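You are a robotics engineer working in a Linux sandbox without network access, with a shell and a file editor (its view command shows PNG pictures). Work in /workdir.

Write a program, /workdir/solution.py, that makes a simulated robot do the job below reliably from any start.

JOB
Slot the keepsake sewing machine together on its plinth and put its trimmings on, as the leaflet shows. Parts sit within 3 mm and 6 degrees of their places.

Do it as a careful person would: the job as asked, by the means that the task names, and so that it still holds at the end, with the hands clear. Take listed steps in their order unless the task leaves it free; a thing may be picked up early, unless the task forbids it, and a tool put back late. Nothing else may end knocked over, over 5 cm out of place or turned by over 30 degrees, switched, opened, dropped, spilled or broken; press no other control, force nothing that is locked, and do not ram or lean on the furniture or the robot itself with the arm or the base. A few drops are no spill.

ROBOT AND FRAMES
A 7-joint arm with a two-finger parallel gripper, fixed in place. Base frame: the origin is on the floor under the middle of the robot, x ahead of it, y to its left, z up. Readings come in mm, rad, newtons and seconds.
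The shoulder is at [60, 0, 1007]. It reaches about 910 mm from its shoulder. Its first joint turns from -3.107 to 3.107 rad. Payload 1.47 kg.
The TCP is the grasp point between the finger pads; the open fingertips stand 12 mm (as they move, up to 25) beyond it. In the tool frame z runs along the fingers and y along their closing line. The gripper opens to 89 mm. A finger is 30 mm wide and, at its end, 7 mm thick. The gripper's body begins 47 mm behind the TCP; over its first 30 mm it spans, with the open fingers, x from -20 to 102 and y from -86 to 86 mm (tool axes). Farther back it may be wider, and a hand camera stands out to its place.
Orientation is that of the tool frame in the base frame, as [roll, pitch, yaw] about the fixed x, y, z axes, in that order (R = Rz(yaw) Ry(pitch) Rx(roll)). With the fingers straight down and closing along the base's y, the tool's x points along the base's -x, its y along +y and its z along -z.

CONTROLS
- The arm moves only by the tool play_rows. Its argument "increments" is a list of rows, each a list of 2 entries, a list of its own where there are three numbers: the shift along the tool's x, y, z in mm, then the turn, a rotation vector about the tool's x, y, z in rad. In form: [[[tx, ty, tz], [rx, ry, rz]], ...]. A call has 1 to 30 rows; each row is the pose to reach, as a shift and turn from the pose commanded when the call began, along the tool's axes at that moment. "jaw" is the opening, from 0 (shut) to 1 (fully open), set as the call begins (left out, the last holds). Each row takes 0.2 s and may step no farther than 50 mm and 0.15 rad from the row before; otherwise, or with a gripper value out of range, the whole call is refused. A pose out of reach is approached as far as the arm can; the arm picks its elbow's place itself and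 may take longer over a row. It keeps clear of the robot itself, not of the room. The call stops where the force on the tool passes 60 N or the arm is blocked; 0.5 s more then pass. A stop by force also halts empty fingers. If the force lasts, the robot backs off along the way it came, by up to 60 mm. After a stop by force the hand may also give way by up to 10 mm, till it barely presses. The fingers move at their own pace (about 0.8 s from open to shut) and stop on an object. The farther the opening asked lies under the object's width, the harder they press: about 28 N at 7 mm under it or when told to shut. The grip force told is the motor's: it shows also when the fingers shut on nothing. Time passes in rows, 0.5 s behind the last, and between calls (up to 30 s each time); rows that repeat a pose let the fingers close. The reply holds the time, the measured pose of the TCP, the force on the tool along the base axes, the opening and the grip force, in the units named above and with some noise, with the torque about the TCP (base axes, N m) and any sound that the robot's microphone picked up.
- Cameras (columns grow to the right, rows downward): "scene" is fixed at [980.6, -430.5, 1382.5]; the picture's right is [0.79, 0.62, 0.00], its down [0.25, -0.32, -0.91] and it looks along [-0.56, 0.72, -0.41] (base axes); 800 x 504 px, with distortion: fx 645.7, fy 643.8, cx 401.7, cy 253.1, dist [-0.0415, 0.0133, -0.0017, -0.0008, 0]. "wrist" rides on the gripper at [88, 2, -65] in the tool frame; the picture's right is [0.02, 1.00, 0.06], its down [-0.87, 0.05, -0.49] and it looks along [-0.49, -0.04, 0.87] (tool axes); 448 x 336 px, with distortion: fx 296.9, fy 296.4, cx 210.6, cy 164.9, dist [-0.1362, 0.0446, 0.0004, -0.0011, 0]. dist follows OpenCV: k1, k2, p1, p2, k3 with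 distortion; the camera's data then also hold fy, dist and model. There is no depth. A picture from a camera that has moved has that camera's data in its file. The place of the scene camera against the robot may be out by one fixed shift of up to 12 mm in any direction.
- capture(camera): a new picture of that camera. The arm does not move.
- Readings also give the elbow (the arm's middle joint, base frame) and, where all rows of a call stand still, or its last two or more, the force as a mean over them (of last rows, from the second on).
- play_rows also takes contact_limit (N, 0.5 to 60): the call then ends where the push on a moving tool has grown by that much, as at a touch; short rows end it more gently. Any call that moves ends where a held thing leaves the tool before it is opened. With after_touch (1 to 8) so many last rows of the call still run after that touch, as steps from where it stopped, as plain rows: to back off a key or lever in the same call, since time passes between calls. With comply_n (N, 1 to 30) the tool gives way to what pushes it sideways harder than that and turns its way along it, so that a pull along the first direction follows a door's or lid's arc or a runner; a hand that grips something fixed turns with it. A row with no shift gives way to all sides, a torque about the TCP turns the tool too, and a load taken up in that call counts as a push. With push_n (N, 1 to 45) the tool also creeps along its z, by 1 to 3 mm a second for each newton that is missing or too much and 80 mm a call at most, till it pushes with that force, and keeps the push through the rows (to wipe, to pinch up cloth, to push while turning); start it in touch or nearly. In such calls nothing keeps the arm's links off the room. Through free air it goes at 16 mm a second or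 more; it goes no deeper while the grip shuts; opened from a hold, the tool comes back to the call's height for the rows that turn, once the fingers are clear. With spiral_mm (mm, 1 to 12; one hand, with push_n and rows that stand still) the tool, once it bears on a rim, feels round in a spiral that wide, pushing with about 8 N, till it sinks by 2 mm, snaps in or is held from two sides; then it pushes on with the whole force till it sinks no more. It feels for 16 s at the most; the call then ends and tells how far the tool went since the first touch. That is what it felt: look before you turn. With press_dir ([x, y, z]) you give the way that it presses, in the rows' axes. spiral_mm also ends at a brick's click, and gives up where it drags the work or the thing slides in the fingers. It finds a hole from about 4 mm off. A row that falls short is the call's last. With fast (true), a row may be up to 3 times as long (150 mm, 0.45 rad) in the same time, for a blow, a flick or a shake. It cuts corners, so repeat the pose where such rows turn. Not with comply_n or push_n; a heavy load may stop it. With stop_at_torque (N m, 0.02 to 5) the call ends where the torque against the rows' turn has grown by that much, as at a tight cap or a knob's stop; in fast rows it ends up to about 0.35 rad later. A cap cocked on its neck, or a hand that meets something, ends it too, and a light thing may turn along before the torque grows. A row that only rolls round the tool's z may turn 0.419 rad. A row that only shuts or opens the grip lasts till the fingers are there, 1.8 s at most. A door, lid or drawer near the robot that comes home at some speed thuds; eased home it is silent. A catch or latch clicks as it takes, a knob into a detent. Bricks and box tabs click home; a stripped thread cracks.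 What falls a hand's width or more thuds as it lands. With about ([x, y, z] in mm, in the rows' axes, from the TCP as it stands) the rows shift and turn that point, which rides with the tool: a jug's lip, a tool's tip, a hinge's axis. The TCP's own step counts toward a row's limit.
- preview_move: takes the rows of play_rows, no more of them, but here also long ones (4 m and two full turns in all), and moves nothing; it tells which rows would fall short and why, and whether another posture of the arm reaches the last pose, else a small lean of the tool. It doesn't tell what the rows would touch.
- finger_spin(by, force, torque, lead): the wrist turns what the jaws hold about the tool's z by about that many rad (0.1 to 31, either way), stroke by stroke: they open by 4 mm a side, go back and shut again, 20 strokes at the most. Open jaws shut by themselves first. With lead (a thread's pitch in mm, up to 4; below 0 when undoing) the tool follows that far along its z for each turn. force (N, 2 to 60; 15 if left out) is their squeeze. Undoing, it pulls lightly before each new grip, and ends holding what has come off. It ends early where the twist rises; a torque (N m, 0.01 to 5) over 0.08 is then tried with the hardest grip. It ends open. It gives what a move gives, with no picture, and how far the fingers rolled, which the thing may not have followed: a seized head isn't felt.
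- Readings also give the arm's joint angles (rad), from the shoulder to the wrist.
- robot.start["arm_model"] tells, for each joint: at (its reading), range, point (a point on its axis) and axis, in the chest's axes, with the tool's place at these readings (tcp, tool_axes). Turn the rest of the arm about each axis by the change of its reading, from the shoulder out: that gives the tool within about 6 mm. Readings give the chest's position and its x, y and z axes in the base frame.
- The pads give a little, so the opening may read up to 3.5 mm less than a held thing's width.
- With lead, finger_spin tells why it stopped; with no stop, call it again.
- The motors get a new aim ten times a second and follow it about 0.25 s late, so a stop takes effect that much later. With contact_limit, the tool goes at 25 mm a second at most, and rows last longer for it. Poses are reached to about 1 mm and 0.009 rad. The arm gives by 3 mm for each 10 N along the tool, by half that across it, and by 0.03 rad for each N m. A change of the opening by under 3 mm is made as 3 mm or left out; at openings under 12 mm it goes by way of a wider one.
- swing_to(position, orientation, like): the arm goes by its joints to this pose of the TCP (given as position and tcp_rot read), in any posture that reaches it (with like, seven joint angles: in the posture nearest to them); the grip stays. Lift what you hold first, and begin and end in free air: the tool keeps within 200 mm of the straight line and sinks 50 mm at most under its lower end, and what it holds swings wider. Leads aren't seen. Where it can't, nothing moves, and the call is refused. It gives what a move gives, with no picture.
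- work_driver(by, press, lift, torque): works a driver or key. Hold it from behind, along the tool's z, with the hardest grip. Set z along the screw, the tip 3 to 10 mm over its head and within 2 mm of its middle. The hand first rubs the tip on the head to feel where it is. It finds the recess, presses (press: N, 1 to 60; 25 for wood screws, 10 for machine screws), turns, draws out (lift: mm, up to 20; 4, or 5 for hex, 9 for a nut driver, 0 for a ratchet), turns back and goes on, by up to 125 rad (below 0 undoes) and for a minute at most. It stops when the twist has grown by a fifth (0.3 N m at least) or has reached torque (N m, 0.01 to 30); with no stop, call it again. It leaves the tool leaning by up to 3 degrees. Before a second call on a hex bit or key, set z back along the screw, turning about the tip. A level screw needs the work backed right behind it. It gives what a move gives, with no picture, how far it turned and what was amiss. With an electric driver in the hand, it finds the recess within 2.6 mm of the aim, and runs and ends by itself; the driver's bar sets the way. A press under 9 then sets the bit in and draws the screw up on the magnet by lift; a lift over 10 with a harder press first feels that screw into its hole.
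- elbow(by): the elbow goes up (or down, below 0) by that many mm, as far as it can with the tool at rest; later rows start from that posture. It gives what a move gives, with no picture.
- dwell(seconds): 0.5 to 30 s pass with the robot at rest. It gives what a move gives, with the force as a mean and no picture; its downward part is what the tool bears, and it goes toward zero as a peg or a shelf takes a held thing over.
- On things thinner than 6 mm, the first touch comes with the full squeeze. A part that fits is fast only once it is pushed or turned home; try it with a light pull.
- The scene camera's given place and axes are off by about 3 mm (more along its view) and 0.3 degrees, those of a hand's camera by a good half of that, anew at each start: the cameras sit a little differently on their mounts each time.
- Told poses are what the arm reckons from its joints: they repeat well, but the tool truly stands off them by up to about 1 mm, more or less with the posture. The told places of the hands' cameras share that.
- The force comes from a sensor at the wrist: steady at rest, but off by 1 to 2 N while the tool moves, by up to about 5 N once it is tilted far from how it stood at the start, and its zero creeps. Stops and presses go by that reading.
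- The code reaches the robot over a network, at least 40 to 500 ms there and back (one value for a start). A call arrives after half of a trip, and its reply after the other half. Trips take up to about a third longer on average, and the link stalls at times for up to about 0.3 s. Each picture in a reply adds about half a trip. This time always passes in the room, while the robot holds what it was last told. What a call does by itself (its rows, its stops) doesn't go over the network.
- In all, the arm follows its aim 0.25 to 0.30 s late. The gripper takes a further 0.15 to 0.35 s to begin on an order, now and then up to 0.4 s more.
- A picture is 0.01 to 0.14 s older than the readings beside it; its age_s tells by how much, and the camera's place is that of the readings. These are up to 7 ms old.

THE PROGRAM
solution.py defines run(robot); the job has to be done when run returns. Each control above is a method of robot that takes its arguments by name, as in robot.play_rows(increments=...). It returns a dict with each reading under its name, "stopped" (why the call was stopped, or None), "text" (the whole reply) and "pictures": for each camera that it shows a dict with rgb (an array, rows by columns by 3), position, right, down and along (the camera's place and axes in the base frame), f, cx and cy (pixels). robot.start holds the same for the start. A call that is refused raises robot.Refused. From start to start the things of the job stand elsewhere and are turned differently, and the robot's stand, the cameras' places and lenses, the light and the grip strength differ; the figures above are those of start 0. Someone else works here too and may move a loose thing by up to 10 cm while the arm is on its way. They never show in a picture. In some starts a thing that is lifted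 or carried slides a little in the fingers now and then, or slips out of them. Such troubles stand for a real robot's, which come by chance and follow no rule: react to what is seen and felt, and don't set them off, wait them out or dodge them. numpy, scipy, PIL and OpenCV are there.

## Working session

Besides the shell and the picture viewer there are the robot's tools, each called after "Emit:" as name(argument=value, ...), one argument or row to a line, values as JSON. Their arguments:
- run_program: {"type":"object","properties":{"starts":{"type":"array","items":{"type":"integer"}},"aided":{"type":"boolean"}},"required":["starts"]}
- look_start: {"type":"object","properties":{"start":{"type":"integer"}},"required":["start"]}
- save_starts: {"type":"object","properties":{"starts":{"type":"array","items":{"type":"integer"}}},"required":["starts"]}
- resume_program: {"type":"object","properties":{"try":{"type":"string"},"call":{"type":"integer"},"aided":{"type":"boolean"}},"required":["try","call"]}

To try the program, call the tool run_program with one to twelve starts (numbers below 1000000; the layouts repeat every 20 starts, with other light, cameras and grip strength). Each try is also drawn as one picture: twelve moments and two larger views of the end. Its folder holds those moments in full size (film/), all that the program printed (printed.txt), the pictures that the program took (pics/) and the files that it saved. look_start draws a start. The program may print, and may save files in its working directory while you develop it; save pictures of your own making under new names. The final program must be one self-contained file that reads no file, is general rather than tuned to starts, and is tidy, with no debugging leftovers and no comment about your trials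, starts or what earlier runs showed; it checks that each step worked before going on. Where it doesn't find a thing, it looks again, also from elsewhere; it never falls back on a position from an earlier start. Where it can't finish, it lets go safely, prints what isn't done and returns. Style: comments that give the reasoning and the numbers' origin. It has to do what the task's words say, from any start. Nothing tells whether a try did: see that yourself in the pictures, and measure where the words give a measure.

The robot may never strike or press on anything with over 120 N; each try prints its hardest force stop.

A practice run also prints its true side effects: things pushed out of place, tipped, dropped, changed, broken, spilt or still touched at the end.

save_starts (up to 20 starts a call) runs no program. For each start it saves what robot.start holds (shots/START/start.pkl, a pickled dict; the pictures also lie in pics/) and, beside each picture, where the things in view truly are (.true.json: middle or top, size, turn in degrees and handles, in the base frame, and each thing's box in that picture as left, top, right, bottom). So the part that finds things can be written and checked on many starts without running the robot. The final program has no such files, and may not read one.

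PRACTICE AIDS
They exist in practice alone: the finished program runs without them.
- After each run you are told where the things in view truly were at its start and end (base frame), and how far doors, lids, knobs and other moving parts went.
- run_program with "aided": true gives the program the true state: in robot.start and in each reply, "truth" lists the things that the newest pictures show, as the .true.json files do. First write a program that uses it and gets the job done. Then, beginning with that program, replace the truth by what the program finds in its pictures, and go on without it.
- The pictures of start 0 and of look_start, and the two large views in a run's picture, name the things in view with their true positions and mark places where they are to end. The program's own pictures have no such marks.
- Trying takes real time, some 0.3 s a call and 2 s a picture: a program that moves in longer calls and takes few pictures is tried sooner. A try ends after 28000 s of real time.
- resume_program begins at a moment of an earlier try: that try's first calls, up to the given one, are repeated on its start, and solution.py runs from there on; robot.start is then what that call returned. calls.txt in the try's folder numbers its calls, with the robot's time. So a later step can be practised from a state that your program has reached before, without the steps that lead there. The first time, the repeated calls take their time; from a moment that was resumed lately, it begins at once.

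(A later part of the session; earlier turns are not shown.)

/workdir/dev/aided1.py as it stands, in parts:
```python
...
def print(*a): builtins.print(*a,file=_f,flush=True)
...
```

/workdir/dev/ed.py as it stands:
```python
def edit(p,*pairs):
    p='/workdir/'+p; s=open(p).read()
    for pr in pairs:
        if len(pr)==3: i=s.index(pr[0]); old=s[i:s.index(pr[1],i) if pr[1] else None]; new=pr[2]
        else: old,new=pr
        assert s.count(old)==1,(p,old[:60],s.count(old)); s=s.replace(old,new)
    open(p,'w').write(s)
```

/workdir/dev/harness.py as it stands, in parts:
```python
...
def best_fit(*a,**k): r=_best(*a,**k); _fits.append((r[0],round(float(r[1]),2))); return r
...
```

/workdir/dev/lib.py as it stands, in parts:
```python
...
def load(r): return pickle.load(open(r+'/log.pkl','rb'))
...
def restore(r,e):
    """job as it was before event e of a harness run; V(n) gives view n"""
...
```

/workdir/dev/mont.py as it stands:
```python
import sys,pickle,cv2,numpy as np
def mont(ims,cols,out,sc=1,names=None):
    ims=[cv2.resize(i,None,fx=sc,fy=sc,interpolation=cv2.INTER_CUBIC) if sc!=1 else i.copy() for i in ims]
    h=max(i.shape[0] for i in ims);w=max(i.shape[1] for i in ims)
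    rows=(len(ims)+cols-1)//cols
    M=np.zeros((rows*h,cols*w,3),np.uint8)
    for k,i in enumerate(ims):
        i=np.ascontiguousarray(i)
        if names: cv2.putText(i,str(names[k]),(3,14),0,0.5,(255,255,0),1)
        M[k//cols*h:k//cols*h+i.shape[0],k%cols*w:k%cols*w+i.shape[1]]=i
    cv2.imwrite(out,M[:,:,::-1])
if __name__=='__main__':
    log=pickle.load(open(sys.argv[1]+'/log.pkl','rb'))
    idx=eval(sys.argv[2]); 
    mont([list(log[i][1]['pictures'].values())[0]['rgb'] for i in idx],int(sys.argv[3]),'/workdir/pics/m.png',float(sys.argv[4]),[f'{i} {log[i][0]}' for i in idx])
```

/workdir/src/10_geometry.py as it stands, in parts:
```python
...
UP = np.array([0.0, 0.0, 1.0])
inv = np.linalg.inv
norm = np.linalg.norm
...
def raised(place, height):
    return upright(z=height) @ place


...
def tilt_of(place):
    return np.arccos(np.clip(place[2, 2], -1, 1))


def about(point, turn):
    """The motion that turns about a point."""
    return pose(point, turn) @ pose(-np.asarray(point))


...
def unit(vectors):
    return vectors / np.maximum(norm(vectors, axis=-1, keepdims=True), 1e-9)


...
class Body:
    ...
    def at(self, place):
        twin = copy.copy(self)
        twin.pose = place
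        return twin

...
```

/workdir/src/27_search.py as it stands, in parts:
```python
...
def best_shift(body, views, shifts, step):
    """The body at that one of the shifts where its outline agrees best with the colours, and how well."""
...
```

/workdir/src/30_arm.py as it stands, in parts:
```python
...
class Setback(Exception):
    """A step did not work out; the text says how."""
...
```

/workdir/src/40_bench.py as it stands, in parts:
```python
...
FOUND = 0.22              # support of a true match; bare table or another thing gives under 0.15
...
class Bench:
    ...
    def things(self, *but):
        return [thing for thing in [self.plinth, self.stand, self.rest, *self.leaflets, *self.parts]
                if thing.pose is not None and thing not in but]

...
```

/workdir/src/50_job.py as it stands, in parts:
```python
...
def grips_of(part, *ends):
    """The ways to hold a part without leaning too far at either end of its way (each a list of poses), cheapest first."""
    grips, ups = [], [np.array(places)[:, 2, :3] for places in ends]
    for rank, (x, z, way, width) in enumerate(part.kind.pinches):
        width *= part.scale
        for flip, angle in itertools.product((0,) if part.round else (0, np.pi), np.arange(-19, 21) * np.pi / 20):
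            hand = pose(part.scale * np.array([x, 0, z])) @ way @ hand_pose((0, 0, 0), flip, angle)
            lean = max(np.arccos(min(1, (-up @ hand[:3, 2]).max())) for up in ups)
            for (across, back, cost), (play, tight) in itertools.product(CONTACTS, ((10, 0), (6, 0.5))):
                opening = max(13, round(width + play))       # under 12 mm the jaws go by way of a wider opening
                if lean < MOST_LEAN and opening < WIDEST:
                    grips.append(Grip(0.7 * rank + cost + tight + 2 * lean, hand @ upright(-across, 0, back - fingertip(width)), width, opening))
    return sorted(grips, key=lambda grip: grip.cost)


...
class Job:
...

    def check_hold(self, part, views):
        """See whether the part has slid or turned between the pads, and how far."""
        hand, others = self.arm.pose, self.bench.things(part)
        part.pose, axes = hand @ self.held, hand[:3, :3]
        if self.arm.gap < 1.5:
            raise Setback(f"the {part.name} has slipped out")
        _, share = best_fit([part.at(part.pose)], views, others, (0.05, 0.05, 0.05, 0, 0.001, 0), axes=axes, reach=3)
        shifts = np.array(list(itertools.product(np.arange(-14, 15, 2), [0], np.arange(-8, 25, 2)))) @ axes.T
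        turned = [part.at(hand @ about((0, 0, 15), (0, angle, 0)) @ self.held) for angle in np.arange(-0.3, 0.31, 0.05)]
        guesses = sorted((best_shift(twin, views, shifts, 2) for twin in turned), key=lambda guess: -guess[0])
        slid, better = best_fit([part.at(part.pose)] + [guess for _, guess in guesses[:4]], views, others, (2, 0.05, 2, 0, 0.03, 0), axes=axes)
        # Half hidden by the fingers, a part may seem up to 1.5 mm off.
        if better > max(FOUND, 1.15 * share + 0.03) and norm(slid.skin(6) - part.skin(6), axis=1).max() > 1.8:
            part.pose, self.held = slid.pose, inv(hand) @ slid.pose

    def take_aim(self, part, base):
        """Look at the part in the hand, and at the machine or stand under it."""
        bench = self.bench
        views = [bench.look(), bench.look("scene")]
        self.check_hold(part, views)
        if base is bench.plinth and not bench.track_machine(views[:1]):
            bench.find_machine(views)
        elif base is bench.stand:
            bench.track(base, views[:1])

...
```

View /workdir/pics/m.png

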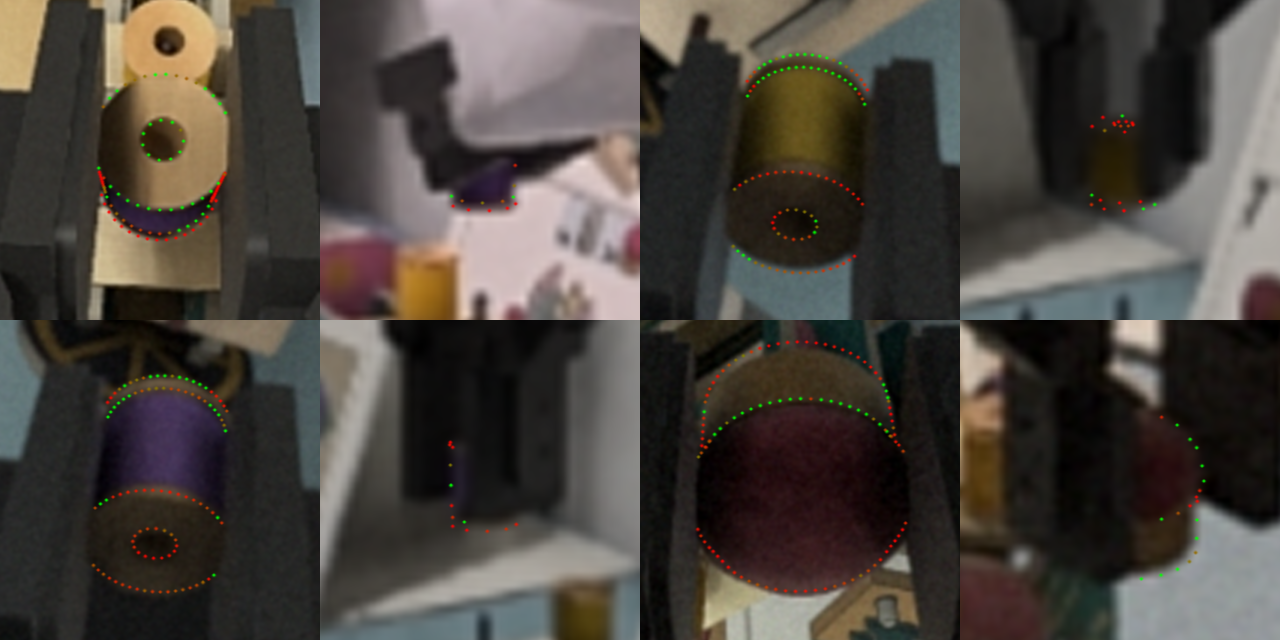

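```bash
cd /workdir/dev; python - <<'P'
from ed import edit
edit('src/50_job.py',
("lean = max(np.arccos(min(1, (-up @ hand[:3, 2]).max())) for up in ups)","lean = max(np.arccos((-up @ hand[:3, 2]).max().clip(-1, 1)) for up in ups)"),
("    def check_hold(","    def take_aim(",'''    def check_hold(self, part, views):
        """See whether the part has slid down between the pads or, if it is a plate, swung round them."""
        hand, others = self.arm.pose, self.bench.things(part)
        part.pose = hand @ self.held
        if self.arm.gap < 1.5:
            raise Setback(f"the {part.name} has slipped out")
        level = unit(np.cross(hand[:3, 1], UP))
        axes = np.array([level, hand[:3, 1], np.cross(level, hand[:3, 1])]).T
        _, share = best_fit([part.at(part.pose)], views, others, (0.15, 0.1, 0.15, 0, 0.001, 0), axes=axes, reach=4)
        shifts = np.array(list(itertools.product((-1, 0, 1), [0], np.arange(-24, 3, 1.5)))) @ axes.T
        turned = [part.at(hand @ about((0, 0, 15), (0, angle, 0)) @ self.held) for angle in ([0] if part.round else np.arange(-10, 11) / 20)]
        guesses = sorted((best_shift(twin, views, some, 2) for twin in turned for some in np.split(shifts[np.argsort(shifts[:, 2])], 6)),
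                         key=lambda guess: -guess[0])
        leeway = (0.15, 0.1, 2, 0, 0.001, 0) if part.round else (0.5, 0.1, 2, 0, 0.02, 0)
        slid, better = best_fit([part.at(part.pose)] + [guess for _, guess in guesses[:4]], views, others, leeway, axes=axes)
        if better > max(FOUND, 1.15 * share + 0.03):
            part.pose, self.held = slid.pose, inv(hand) @ slid.pose

'''))
P
cat > hold1.py <<'P'
import lib
from lib import *
_bf=best_fit; fits=[]
def bf(*a,**k): r=_bf(*a,**k); fits.append(r); return r
lib.best_fit=bf; out=[]
for r in sorted(glob.glob('/workdir/runs/01[45]_*'))[int(sys.argv[1])::2]:
    r=r.split('/')[-1]; E=pickle.load(open('/workdir/runs/'+r+'/events.pkl','rb')); k=0
    for e,ev in enumerate(E):
        if ev['tag']=='pick': k=0
        if ev['tag']!='check_hold': continue
        k+=1
        if k>1 or (r,e) in (('014_start52',25),('014_start58',33),('014_start56',21)): continue
        job,b,V,ev,log=restore(r,e); p=b.parts[ev['args'][0]]; vs=[V(n) for n in ev['args'][1]]; H=b.arm.pose; true=H@job.held
        for d,a in ((0,0),(3,0),(6,0.04),(14,0)):
            job.held=inv(H)@raised(H@about((0,0,15),(0,0 if p.round else a,0))@inv(H)@true,d); fits.clear(); job.check_hold(p,vs)
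            out.append((r,e,p.name,d,fits[0][1],fits[1][1],(fits[1][0].pose-true)[:3,3],(p.pose-true)[:3,3],np.degrees(tilt_of(fits[1][0].pose))))
pickle.dump(out,open('/tmp/hold%s.pkl'%sys.argv[1],'wb'))
P
cat > hold2.py <<'P'
from lib import *
O=sum((pickle.load(open('/tmp/hold%d.pkl'%i,'rb')) for i in (0,1)),[])
for d in (0,3,6,14):
    R=[o for o in O if o[3]==d]; bad=[o for o in R if norm(o[7][:2])>1.6 or abs(o[7][2])>2.5]
    print('d',d,len(R),'bad',len(bad),'share pct',np.percentile([o[4] for o in R],[0,5,50,95,100]),'better',np.percentile([o[5] for o in R],[0,5,50]))
    for o in bad[:8]: print('   ',o[0][-10:],o[1],o[2],'%.2f %.2f'%o[4:6],o[6].round(1),o[7].round(1),'%.0f'%o[8])
P
time (python hold1.py 0 & python hold1.py 1; wait); python hold2.py
```

```text
d 0 102 bad 0 share pct [0.26 0.32 0.42 0.65 0.75] better [0.28 0.32 0.42]
d 3 102 bad 40 share pct [0.02 0.04 0.26 0.51 0.72] better [0.28 0.32 0.42]
    14_start46 15 side 0.51 0.61 [-0.1  0.2 -0.3] [0. 0. 3.] 0
    14_start46 33 hand wheel 0.33 0.40 [0.1 0.4 0.2] [0. 0. 3.] 2
    14_start46 87 heart sign 0.62 0.73 [-0.   0.3 -0. ] [0. 0. 3.] 0
    14_start56 19 side 0.43 0.48 [0.  0.2 0.4] [0. 0. 3.] 0
    14_start56 44 head plate 0.42 0.46 [-0.2  0.   0.5] [ 0. -0.  3.] 3
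    14_start56 53 hand wheel 0.28 0.31 [-1.  -0.7  1. ] [-0. -0.  3.] 3
    14_start56 107 heart sign 0.67 0.74 [-0.2 -0.2  0.4] [0. 0. 3.] 0
    15_start48 4 side 0.38 0.41 [ 0.4 -0.3  0.6] [-0.  0.  3.] 1
d 6 102 bad 16 share pct [0.02 0.02 0.1  0.41 0.46] better [0.28 0.32 0.42]
    14_start56 44 head plate 0.39 0.46 [-0.1  0.1  0.5] [0.8 0.6 6. ] 3
    15_start48 13 side 0.35 0.41 [ 0.3 -0.2  0.7] [ 1.7 -2.2  5.5] 0
    15_start48 38 head plate 0.46 0.49 [ 0.3  0.5 -0. ] [0.9 0.7 6. ] 1
    15_start48 47 hand wheel 0.31 0.37 [ 0.4  0.4 -0.4] [1.  0.8 6. ] 0
    15_start60 31 hand wheel 0.26 0.31 [ 0.  -1.4  1.4] [ 0.1 -1.2  6. ] 2
    15_start70 13 side 0.22 0.28 [0.3 0.  1.1] [ 2.5 -1.3  5.5] 0
    14_start48 13 side 0.33 0.40 [-0.   0.2  0.3] [ 1.7 -2.3  5.5] 0
    14_start48 39 head plate 0.45 0.54 [0.4 0.3 0.2] [0.9 0.7 6. ] 3
d 14 102 bad 6 share pct [0.01 0.01 0.07 0.38 0.4 ] better [0.25 0.32 0.42]
    15_start70 13 side 0.15 0.25 [ 2.2 -0.9  1.5] [ 2.2 -0.9  1.5] 3
    15_start70 87 heart sign 0.08 0.31 [0.3 0.6 2.7] [0.3 0.6 2.7] 12
    14_start52 43 hand wheel 0.40 0.44 [-0.1 -0.1 11.6] [-0.  0. 14.] 0
    14_start58 101 heart sign 0.02 0.69 [-1.4  1.1  1.2] [-1.4  1.1  1.2] 2
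    15_start49 26 head plate 0.38 0.39 [-0.2  0.  13.6] [ 0.  0. 14.] 0
    15_start49 35 hand wheel 0.26 0.32 [-0.7  0.4  0.2] [-0. -0. 14.] 0
real	1m33.619s
user	2m59.438s
sys	0m2.029s
```

```bash
cd /workdir; wc -l src/*.py
```

```text
  331 src/10_geometry.py
  113 src/20_kit.py
  207 src/25_sight.py
  119 src/27_search.py
  199 src/30_arm.py
  370 src/40_bench.py
  321 src/50_job.py
 1660 total
```

```bash
cd /workdir; cat src/50_job.py
```

```text
# ------------------------------------------------------------- choosing a grip

# Where on the pads a pinch may lie: across them, back from their tip, and what that costs in mm of
# clearance.  A flat part on the table is only reached by the tip or, leaning, by a corner.
CONTACTS = [(0, 7, 0), (0, 4, 0.6), (9, 6, 0.6), (-9, 6, 0.6), (11, 4, 2.5), (-11, 4, 2.5), (0, 1.4, 4), (13, 1.7, 5), (-13, 1.7, 5)]
MOST_LEAN = 1.2               # beyond this the hand's body meets the table
BACK_OFF = upright(z=-40)     # the straight run along the fingers before a grip and after letting go

Grip = namedtuple("Grip", "cost pose width opening")      # pose: the closed hand's, in the part's frame
Target = namedtuple("Target", "base poses entry")         # poses of the part, in the frame of the base


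def lean_of(hand):
    return np.pi - tilt_of(hand)


def grips_of(part, *ends):
    """The ways to hold a part without leaning too far at either end of its way (each a list of poses), cheapest first."""
    grips, ups = [], [np.array(places)[:, 2, :3] for places in ends]
    for rank, (x, z, way, width) in enumerate(part.kind.pinches):
        width *= part.scale
        for flip, angle in itertools.product((0,) if part.round else (0, np.pi), np.arange(-19, 21) * np.pi / 20):
            hand = pose(part.scale * np.array([x, 0, z])) @ way @ hand_pose((0, 0, 0), flip, angle)
            lean = max(np.arccos((-up @ hand[:3, 2]).max().clip(-1, 1)) for up in ups)
            for (across, back, cost), (play, tight) in itertools.product(CONTACTS, ((10, 0), (6, 0.5))):
                opening = max(13, round(width + play))       # under 12 mm the jaws go by way of a wider opening
                if lean < MOST_LEAN and opening < WIDEST:
                    grips.append(Grip(0.7 * rank + cost + tight + 2 * lean, hand @ upright(-across, 0, back - fingertip(width)), width, opening))
    return sorted(grips, key=lambda grip: grip.cost)


class Planner:
    """Rates hand poses among the things as they stand now, in mm of clearance less penalties."""

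    def __init__(self, bench, part):
        self.bench, self.arm, self.part, self.others = bench, bench.arm, part, bench.things(part)

    def room(self, hand, gap):
        """Clearance up to 4 mm; away from the fingertips, where the model is rougher, more is asked for."""
        skin = self.arm.skin(gap)
        points, doubt = apply(hand, skin), np.clip((fingertip(gap) - skin[:, 2]) / 30, 1, 2.5)
        room = min(4, ((points[:, 2] - self.bench.level) / doubt).min(), self.bench.wall_room(points) / 2.5)
        for thing in self.others:
            if room > 0 and (near := thing.surrounds(points, 10)).any():
                room = min(room, (thing.distance(points[near]) / doubt[near]).min())
        return room

    def rate(self, place, grip, entry, to_beat):
        """How good the grip is with the part at that place; -inf if it is impossible or no better than `to_beat`."""
        hand, closed = place @ grip.pose, round(grip.width)
        if lean_of(hand) > MOST_LEAN or self.arm.slack(hand) < 0:
            return -np.inf
        score = 4
        for step, gap in [(hand, closed)] + [(hand @ upright(z=-back), grip.opening) for back in (0, 20, 40)] + [
                (raised(hand, entry + 8), closed), (raised(hand, 60), closed), (raised(hand @ BACK_OFF, 40), grip.opening)]:
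            score = min(score, self.room(step, gap))
            if score <= max(0, to_beat):
                return -np.inf
        skin, eye = self.part.at(place).skin(6), (hand @ BACK_OFF @ self.arm.mount)[:3, 3]
        hidden = np.any([thing.hides(skin, eye, -0.3) for thing in self.others], axis=0).mean()
        return score - 2 * max(0, hidden - 0.3) - max(self.arm.strain(hand), self.arm.strain(raised(hand @ BACK_OFF, 30)))

    def best_place(self, places, grip, entry, to_beat, heading):
        """The best of the places for this grip, with a liking for a hand that leans least and stays near `heading`."""
        best, hands = (-np.inf, None), [place @ grip.pose for place in places]
        leans = np.array([lean_of(hand) for hand in hands])
        costs = 2 * (leans - leans.min()) + [0.15 * abs(wrap(yaw_of(hand) - heading)) for hand in hands]
        for i in np.argsort(costs):
            score = self.rate(places[i], grip, entry, max(to_beat, best[0]) + costs[i]) - costs[i]
            if score > best[0]:
                best = (score, places[i])
        return best

    def transfer(self, target):
        """The grip that suits best both where the part lies and at the target: (grip, the part's pose for it), or None."""
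        part, alone = self.part, self.part.at(np.eye(4))
        if part.round and 0.1 < tilt_of(part.pose) < 3:          # count its spin from where its x axis is level
            part.pose = part.pose @ upright(yaw=np.arctan2(-part.pose[2, 0], part.pose[2, 1]))
        sources = [part.pose @ twin for twin in part.kind.twins]
        goals = [target.base.pose @ place for place in target.poses]
        best, plan = -np.inf, None
        for grip in grips_of(part, sources, goals):
            if 3.7 - grip.cost < best:
                break
            if alone.distance(apply(grip.pose, self.arm.skin(grip.opening))).min() < 1.5:
                continue
            here, source = self.best_place(sources, grip, 12, best + grip.cost, yaw_of(self.arm.pose))
            if source is not None:
                there, _ = self.best_place(goals, grip, target.entry, best + grip.cost, yaw_of(source @ grip.pose))
                if min(here, there) - grip.cost > best:
                    best, plan = min(here, there) - grip.cost, (grip, source)
        return plan


# --------------------------------------------------------------------- the job

# The lead-ins catch a part from about a millimetre off, so tries this far apart leave no gap.
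PECKS = [(0, 0)] + [radius * np.array([np.cos(angle), np.sin(angle)]) for radius, count in ((1.1, 8), (2.3, 12))
                    for angle in 5 * np.arange(count) * 2 * np.pi / count]


class Job:
    def __init__(self, robot):
        self.bench = Bench(robot)
        self.arm = self.bench.arm
        self.held = None          # pose of the part in the hand, in the tool frame

    def targets(self, part):
        """The part's seat, then stopovers from which it can be taken anew, the handiest first."""
        bench, plinth = self.bench, self.bench.plinth
        targets = [Target(plinth, [inv(plinth.pose) @ plinth.frame(*part.seat) @ twin for twin in part.kind.twins], part.entry)]
        if slots := bench.free_slots(part):
            targets.append(Target(bench.stand, [inv(bench.stand.pose) @ place for place in slots], 12))
        # Set down on its edge, a plate drops flat; another part drops onto its foot from a small tilt.
        # What is left lying points its top at the robot, the side to which the hand leans most easily.
        tilts = (np.pi / 2, 1.0, 0.3) if part.kind.slots else (0, 0.5, np.pi / 2, np.pi) if part.round else (0, 0.5, 0.8, 1.1, DECK_OVER)
        spot = bench.free_spot(part)
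        for tilt in tilts:
            yaws = np.linspace(-0.6, 0.6, 5) if part.kind.slots or tilt > 1.2 else np.linspace(-3, 3, 13)
            tilted = [part.at(upright(yaw=yaw) @ pose(turn=(tilt, 0, 0)) @ way) for yaw in yaws for way in TWO_WAYS]
            targets.append(Target(spot, [pose(-np.r_[twin.middle[:2], twin.lowest]) @ twin.pose for twin in tilted], 0))
        return targets

    def pick(self, part, grip):
        arm, bench = self.arm, self.bench
        # One picture from beside the part, since a plate is edge on from above, and one from just over it.
        ready = part.pose @ grip.pose @ BACK_OFF
        views = [bench.look_from(ready @ upright(0, 50 * np.sign(ready[:3, 1] @ (arm.shoulder - ready[:3, 3])), -30))]
        arm.set_gap(grip.opening)
        bench.travel(ready)
        arm.go([ready], 15)
        views.append(bench.look())
        seen = views[1].sees(part.skin(6), bench.things(part)).mean() > 0.5
        if not bench.track(part, views) or seen and support([part], views[1:], bench.things(part)) < FOUND / 2:
            raise Setback(f"the {part.name} is not where it was")
        hand = part.pose @ grip.pose
        # Heights are seen to about 1 mm, so fingers that are to graze the table feel for it.
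        grazing = apply(hand, arm.skin(round(grip.width)))[:, 2].min() < part.lowest + 1.2
        above = raised(hand, 2.5 * grazing)
        arm.go([above @ upright(z=-28)], 8)
        if arm.feel(above, hand[:3, 2], 5) > 2.5:
            raise Setback(f"the fingers met something beside the {part.name}")
        if grazing:
            arm.feel(raised(hand, -5), UP, 3)
        arm.set_gap(0)
        # The pads give, so the opening may read up to 3.5 mm short.
        if not max(2, grip.width - 4) < arm.gap < grip.width + 2.5:
            raise Setback(f"the fingers missed the {part.name}")
        # Closing squares the part to the pads and centres it between them.
        held = inv(arm.pose) @ part.pose
        self.held = about((0, 0, 18), np.cross((held @ grip.pose)[:3, 1], (0, 1, 0))) @ held
        self.held[1, 3] -= apply(self.held @ grip.pose, (0, 0, 18))[1]
        arm.go([raised(arm.pose, 16)], 5)

    def check_hold(self, part, views):
        """See whether the part has slid down between the pads or, if it is a plate, swung round them."""
        hand, others = self.arm.pose, self.bench.things(part)
        part.pose = hand @ self.held
        if self.arm.gap < 1.5:
            raise Setback(f"the {part.name} has slipped out")
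        level = unit(np.cross(hand[:3, 1], UP))
        axes = np.array([level, hand[:3, 1], np.cross(level, hand[:3, 1])]).T
        _, share = best_fit([part.at(part.pose)], views, others, (0.15, 0.1, 0.15, 0, 0.001, 0), axes=axes, reach=4)
        shifts = np.array(list(itertools.product((-1, 0, 1), [0], np.arange(-24, 3, 1.5)))) @ axes.T
        turned = [part.at(hand @ about((0, 0, 15), (0, angle, 0)) @ self.held) for angle in ([0] if part.round else np.arange(-10, 11) / 20)]
        guesses = sorted((best_shift(twin, views, some, 2) for twin in turned for some in np.split(shifts[np.argsort(shifts[:, 2])], 6)),
                         key=lambda guess: -guess[0])
        leeway = (0.15, 0.1, 2, 0, 0.001, 0) if part.round else (0.5, 0.1, 2, 0, 0.02, 0)
        slid, better = best_fit([part.at(part.pose)] + [guess for _, guess in guesses[:4]], views, others, leeway, axes=axes)
        if better > max(FOUND, 1.15 * share + 0.03):
            part.pose, self.held = slid.pose, inv(hand) @ slid.pose

    def take_aim(self, part, base):
        """Look at the part in the hand, and at the machine or stand under it."""
        bench = self.bench
        views = [bench.look(), bench.look("scene")]
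        self.check_hold(part, views)
        if base is bench.plinth and not bench.track_machine(views[:1]):
            bench.find_machine(views)
        elif base is bench.stand:
            bench.track(base, views[:1])

    def bring(self, part, grip, target):
        """Carry the part to just over the target; returns the pose that it is to have there in the base's frame, or None."""
        arm, base = self.arm, target.base
        for _ in range(3):
            part.pose = arm.pose @ self.held
            goals = [base.pose @ place for place in target.poses]
            _, goal = Planner(self.bench, part).best_place(goals, grip, target.entry, -np.inf, yaw_of(arm.pose))
            if goal is None:
                break
            place = inv(base.pose) @ goal
            self.bench.travel(raised(goal, target.entry + 25) @ inv(self.held), part)
            self.take_aim(part, base)
            if norm((base.pose @ place - goal)[:3, 3]) < 6:
                return place
        return None

    def press(self, home):
        """Push for as long as the part sinks; returns how far above `home` the hand ends."""
        height = np.inf
        while True:
            self.arm.feel(raised(home, -4), UP, 10)       # the arm gives by 3 mm under 10 N
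            before, height = height, self.arm.pose[2, 3] - home[2, 3]
            if height < 1.2 or height > before - 0.4:
                return height

    def insert(self, part, target, place):
        """Lower the part by feel; where it bears too early, try again a little aside.  True once it is down."""
        arm, heights = self.arm, []

        def home(aside):
            hand = target.base.pose @ place @ inv(self.held)
            return pose(apply(upright(yaw=yaw_of(hand)), (*aside, 0))) @ hand

        for aside in PECKS:
            # The last move before the picture goes down, as the next will: that takes up the joints' play.
            arm.go([raised(home(aside), target.entry + lift) for lift in (12, 7)], 5)
            self.take_aim(part, target.base)
            arm.go([raised(home(aside), target.entry + 4)], 3)
            height = self.press(home(aside))
            # A part that slid by too little to be seen is home where two tries end alike, far below its rim.
            alike = any(abs(height - other) < 0.5 for other in heights) and height < min(5, target.entry - 3)
            if height < 2 or alike or not target.entry:
                return True
            heights.append(height)
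            arm.go([raised(arm.pose, max(5, target.entry + 5 - height))], 4)
        return False

    def let_go(self, opening):
        self.held = None
        self.arm.set_gap(opening)
        with suppress(OutOfReach):
            self.arm.go([self.arm.pose @ BACK_OFF], 8)

    def withdraw(self):
        """After a setback: set down what is still in the hand, and get the hand clear."""
        arm = self.arm
        with suppress(Setback):
            if self.held is not None and arm.gap > 1.5 and "left the tool" not in arm.state["text"]:
                arm.feel(raised(arm.pose, self.bench.level - arm.pose[2, 3]), UP, 4)
        with suppress(Setback):
            self.let_go(max(14, arm.gap + 6))
            arm.go([arm.within_reach(raised(arm.pose, max(0, self.bench.level + 180 - arm.pose[2, 3])), 0)], 25)

    def sits(self, part, views):
        """Whether the pictures show the part in its place, well within the 3 mm and 6 degrees that are allowed."""
        bench = self.bench
        bench.track_machine(views)
        seated = part.at(bench.plinth.frame(*part.seat))
        # A plate rocks in its slot by 2 degrees; one picture alone cannot tell that from a rise.
        rock = 0.03 if len(views) > 1 else 0.003
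        guesses = [part.at(raised(seated.pose, height) @ pose(turn=(angle, 0, 0))) for height in (0, 4, 8) for angle in (0, -rock, rock)]
        found, share = best_fit(guesses, views, bench.things(part), (30 * rock, 30 * rock, 1, rock, rock, 0.003))
        there = share > FOUND and norm(found.middle - seated.middle) < 2.2 and tilt_of(found.pose) < 0.07
        if there:
            part.pose = seated.pose
        return there

    def move_part(self, part):
        """One go at a part: to its seat if a grip allows, else to a stopover.  True if it then sits."""
        bench, planner, targets = self.bench, Planner(self.bench, part), self.targets(part)
        while not (plan := planner.transfer(targets[0])):
            targets.pop(0)
            if not targets:
                raise Setback(f"no grip reaches the {part.name}")
        grip, part.pose = plan
        self.pick(part, grip)
        for target in targets:
            place = self.bring(part, grip, target)
            if place is not None and self.insert(part, target, place):
                break
        else:
            raise Setback(f"there is no place to put the {part.name} down")
        part.pose = target.base.pose @ place
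        self.let_go(grip.opening)
        if target.base is not bench.plinth:
            bench.hunt(part, [part.middle], [])
            return False
        if self.sits(part, [bench.look()]) or self.sits(part, bench.look_round(part, 2)):
            return True
        raise Setback(f"the {part.name} does not sit right")

    def fit(self, part):
        """Bring a part to its place, looking for it anew after each setback."""
        bench, surprised = self.bench, part.pose is None
        last_seen = bench.plinth.middle
        for _ in range(8):
            try:
                if surprised:
                    part.pose = None
                    overviews = bench.take_stock()
                    close = bench.hunt(part, [last_seen] if part.pose is None else [part.middle, last_seen], overviews)
                    surprised = False
                    if norm((part.pose - bench.plinth.frame(*part.seat))[:2, 3]) < 3 and self.sits(part, close):
                        break
                if self.move_part(part):
                    break
            except Setback as setback:
                print(f"Looking again: {setback}.")
                surprised = True
                if part.pose is not None:
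                    last_seen = part.middle if self.held is None else part.at(self.arm.pose @ self.held).middle
                self.withdraw()
        else:
            raise Setback(f"the {part.name} could not be put in its place")
        bench.machine.append(part)


def run(robot):
    job = Job(robot)
    bench = job.bench
    try:
        bench.survey()
        for part in bench.parts:
            job.fit(part)
    except Setback as setback:
        missing = [part.name for part in bench.parts if part not in bench.machine]
        print(f"Stopped: {setback}.  Not done: {', '.join(missing)}.")
    with suppress(Setback):
        bench.travel(job.arm.home)
```

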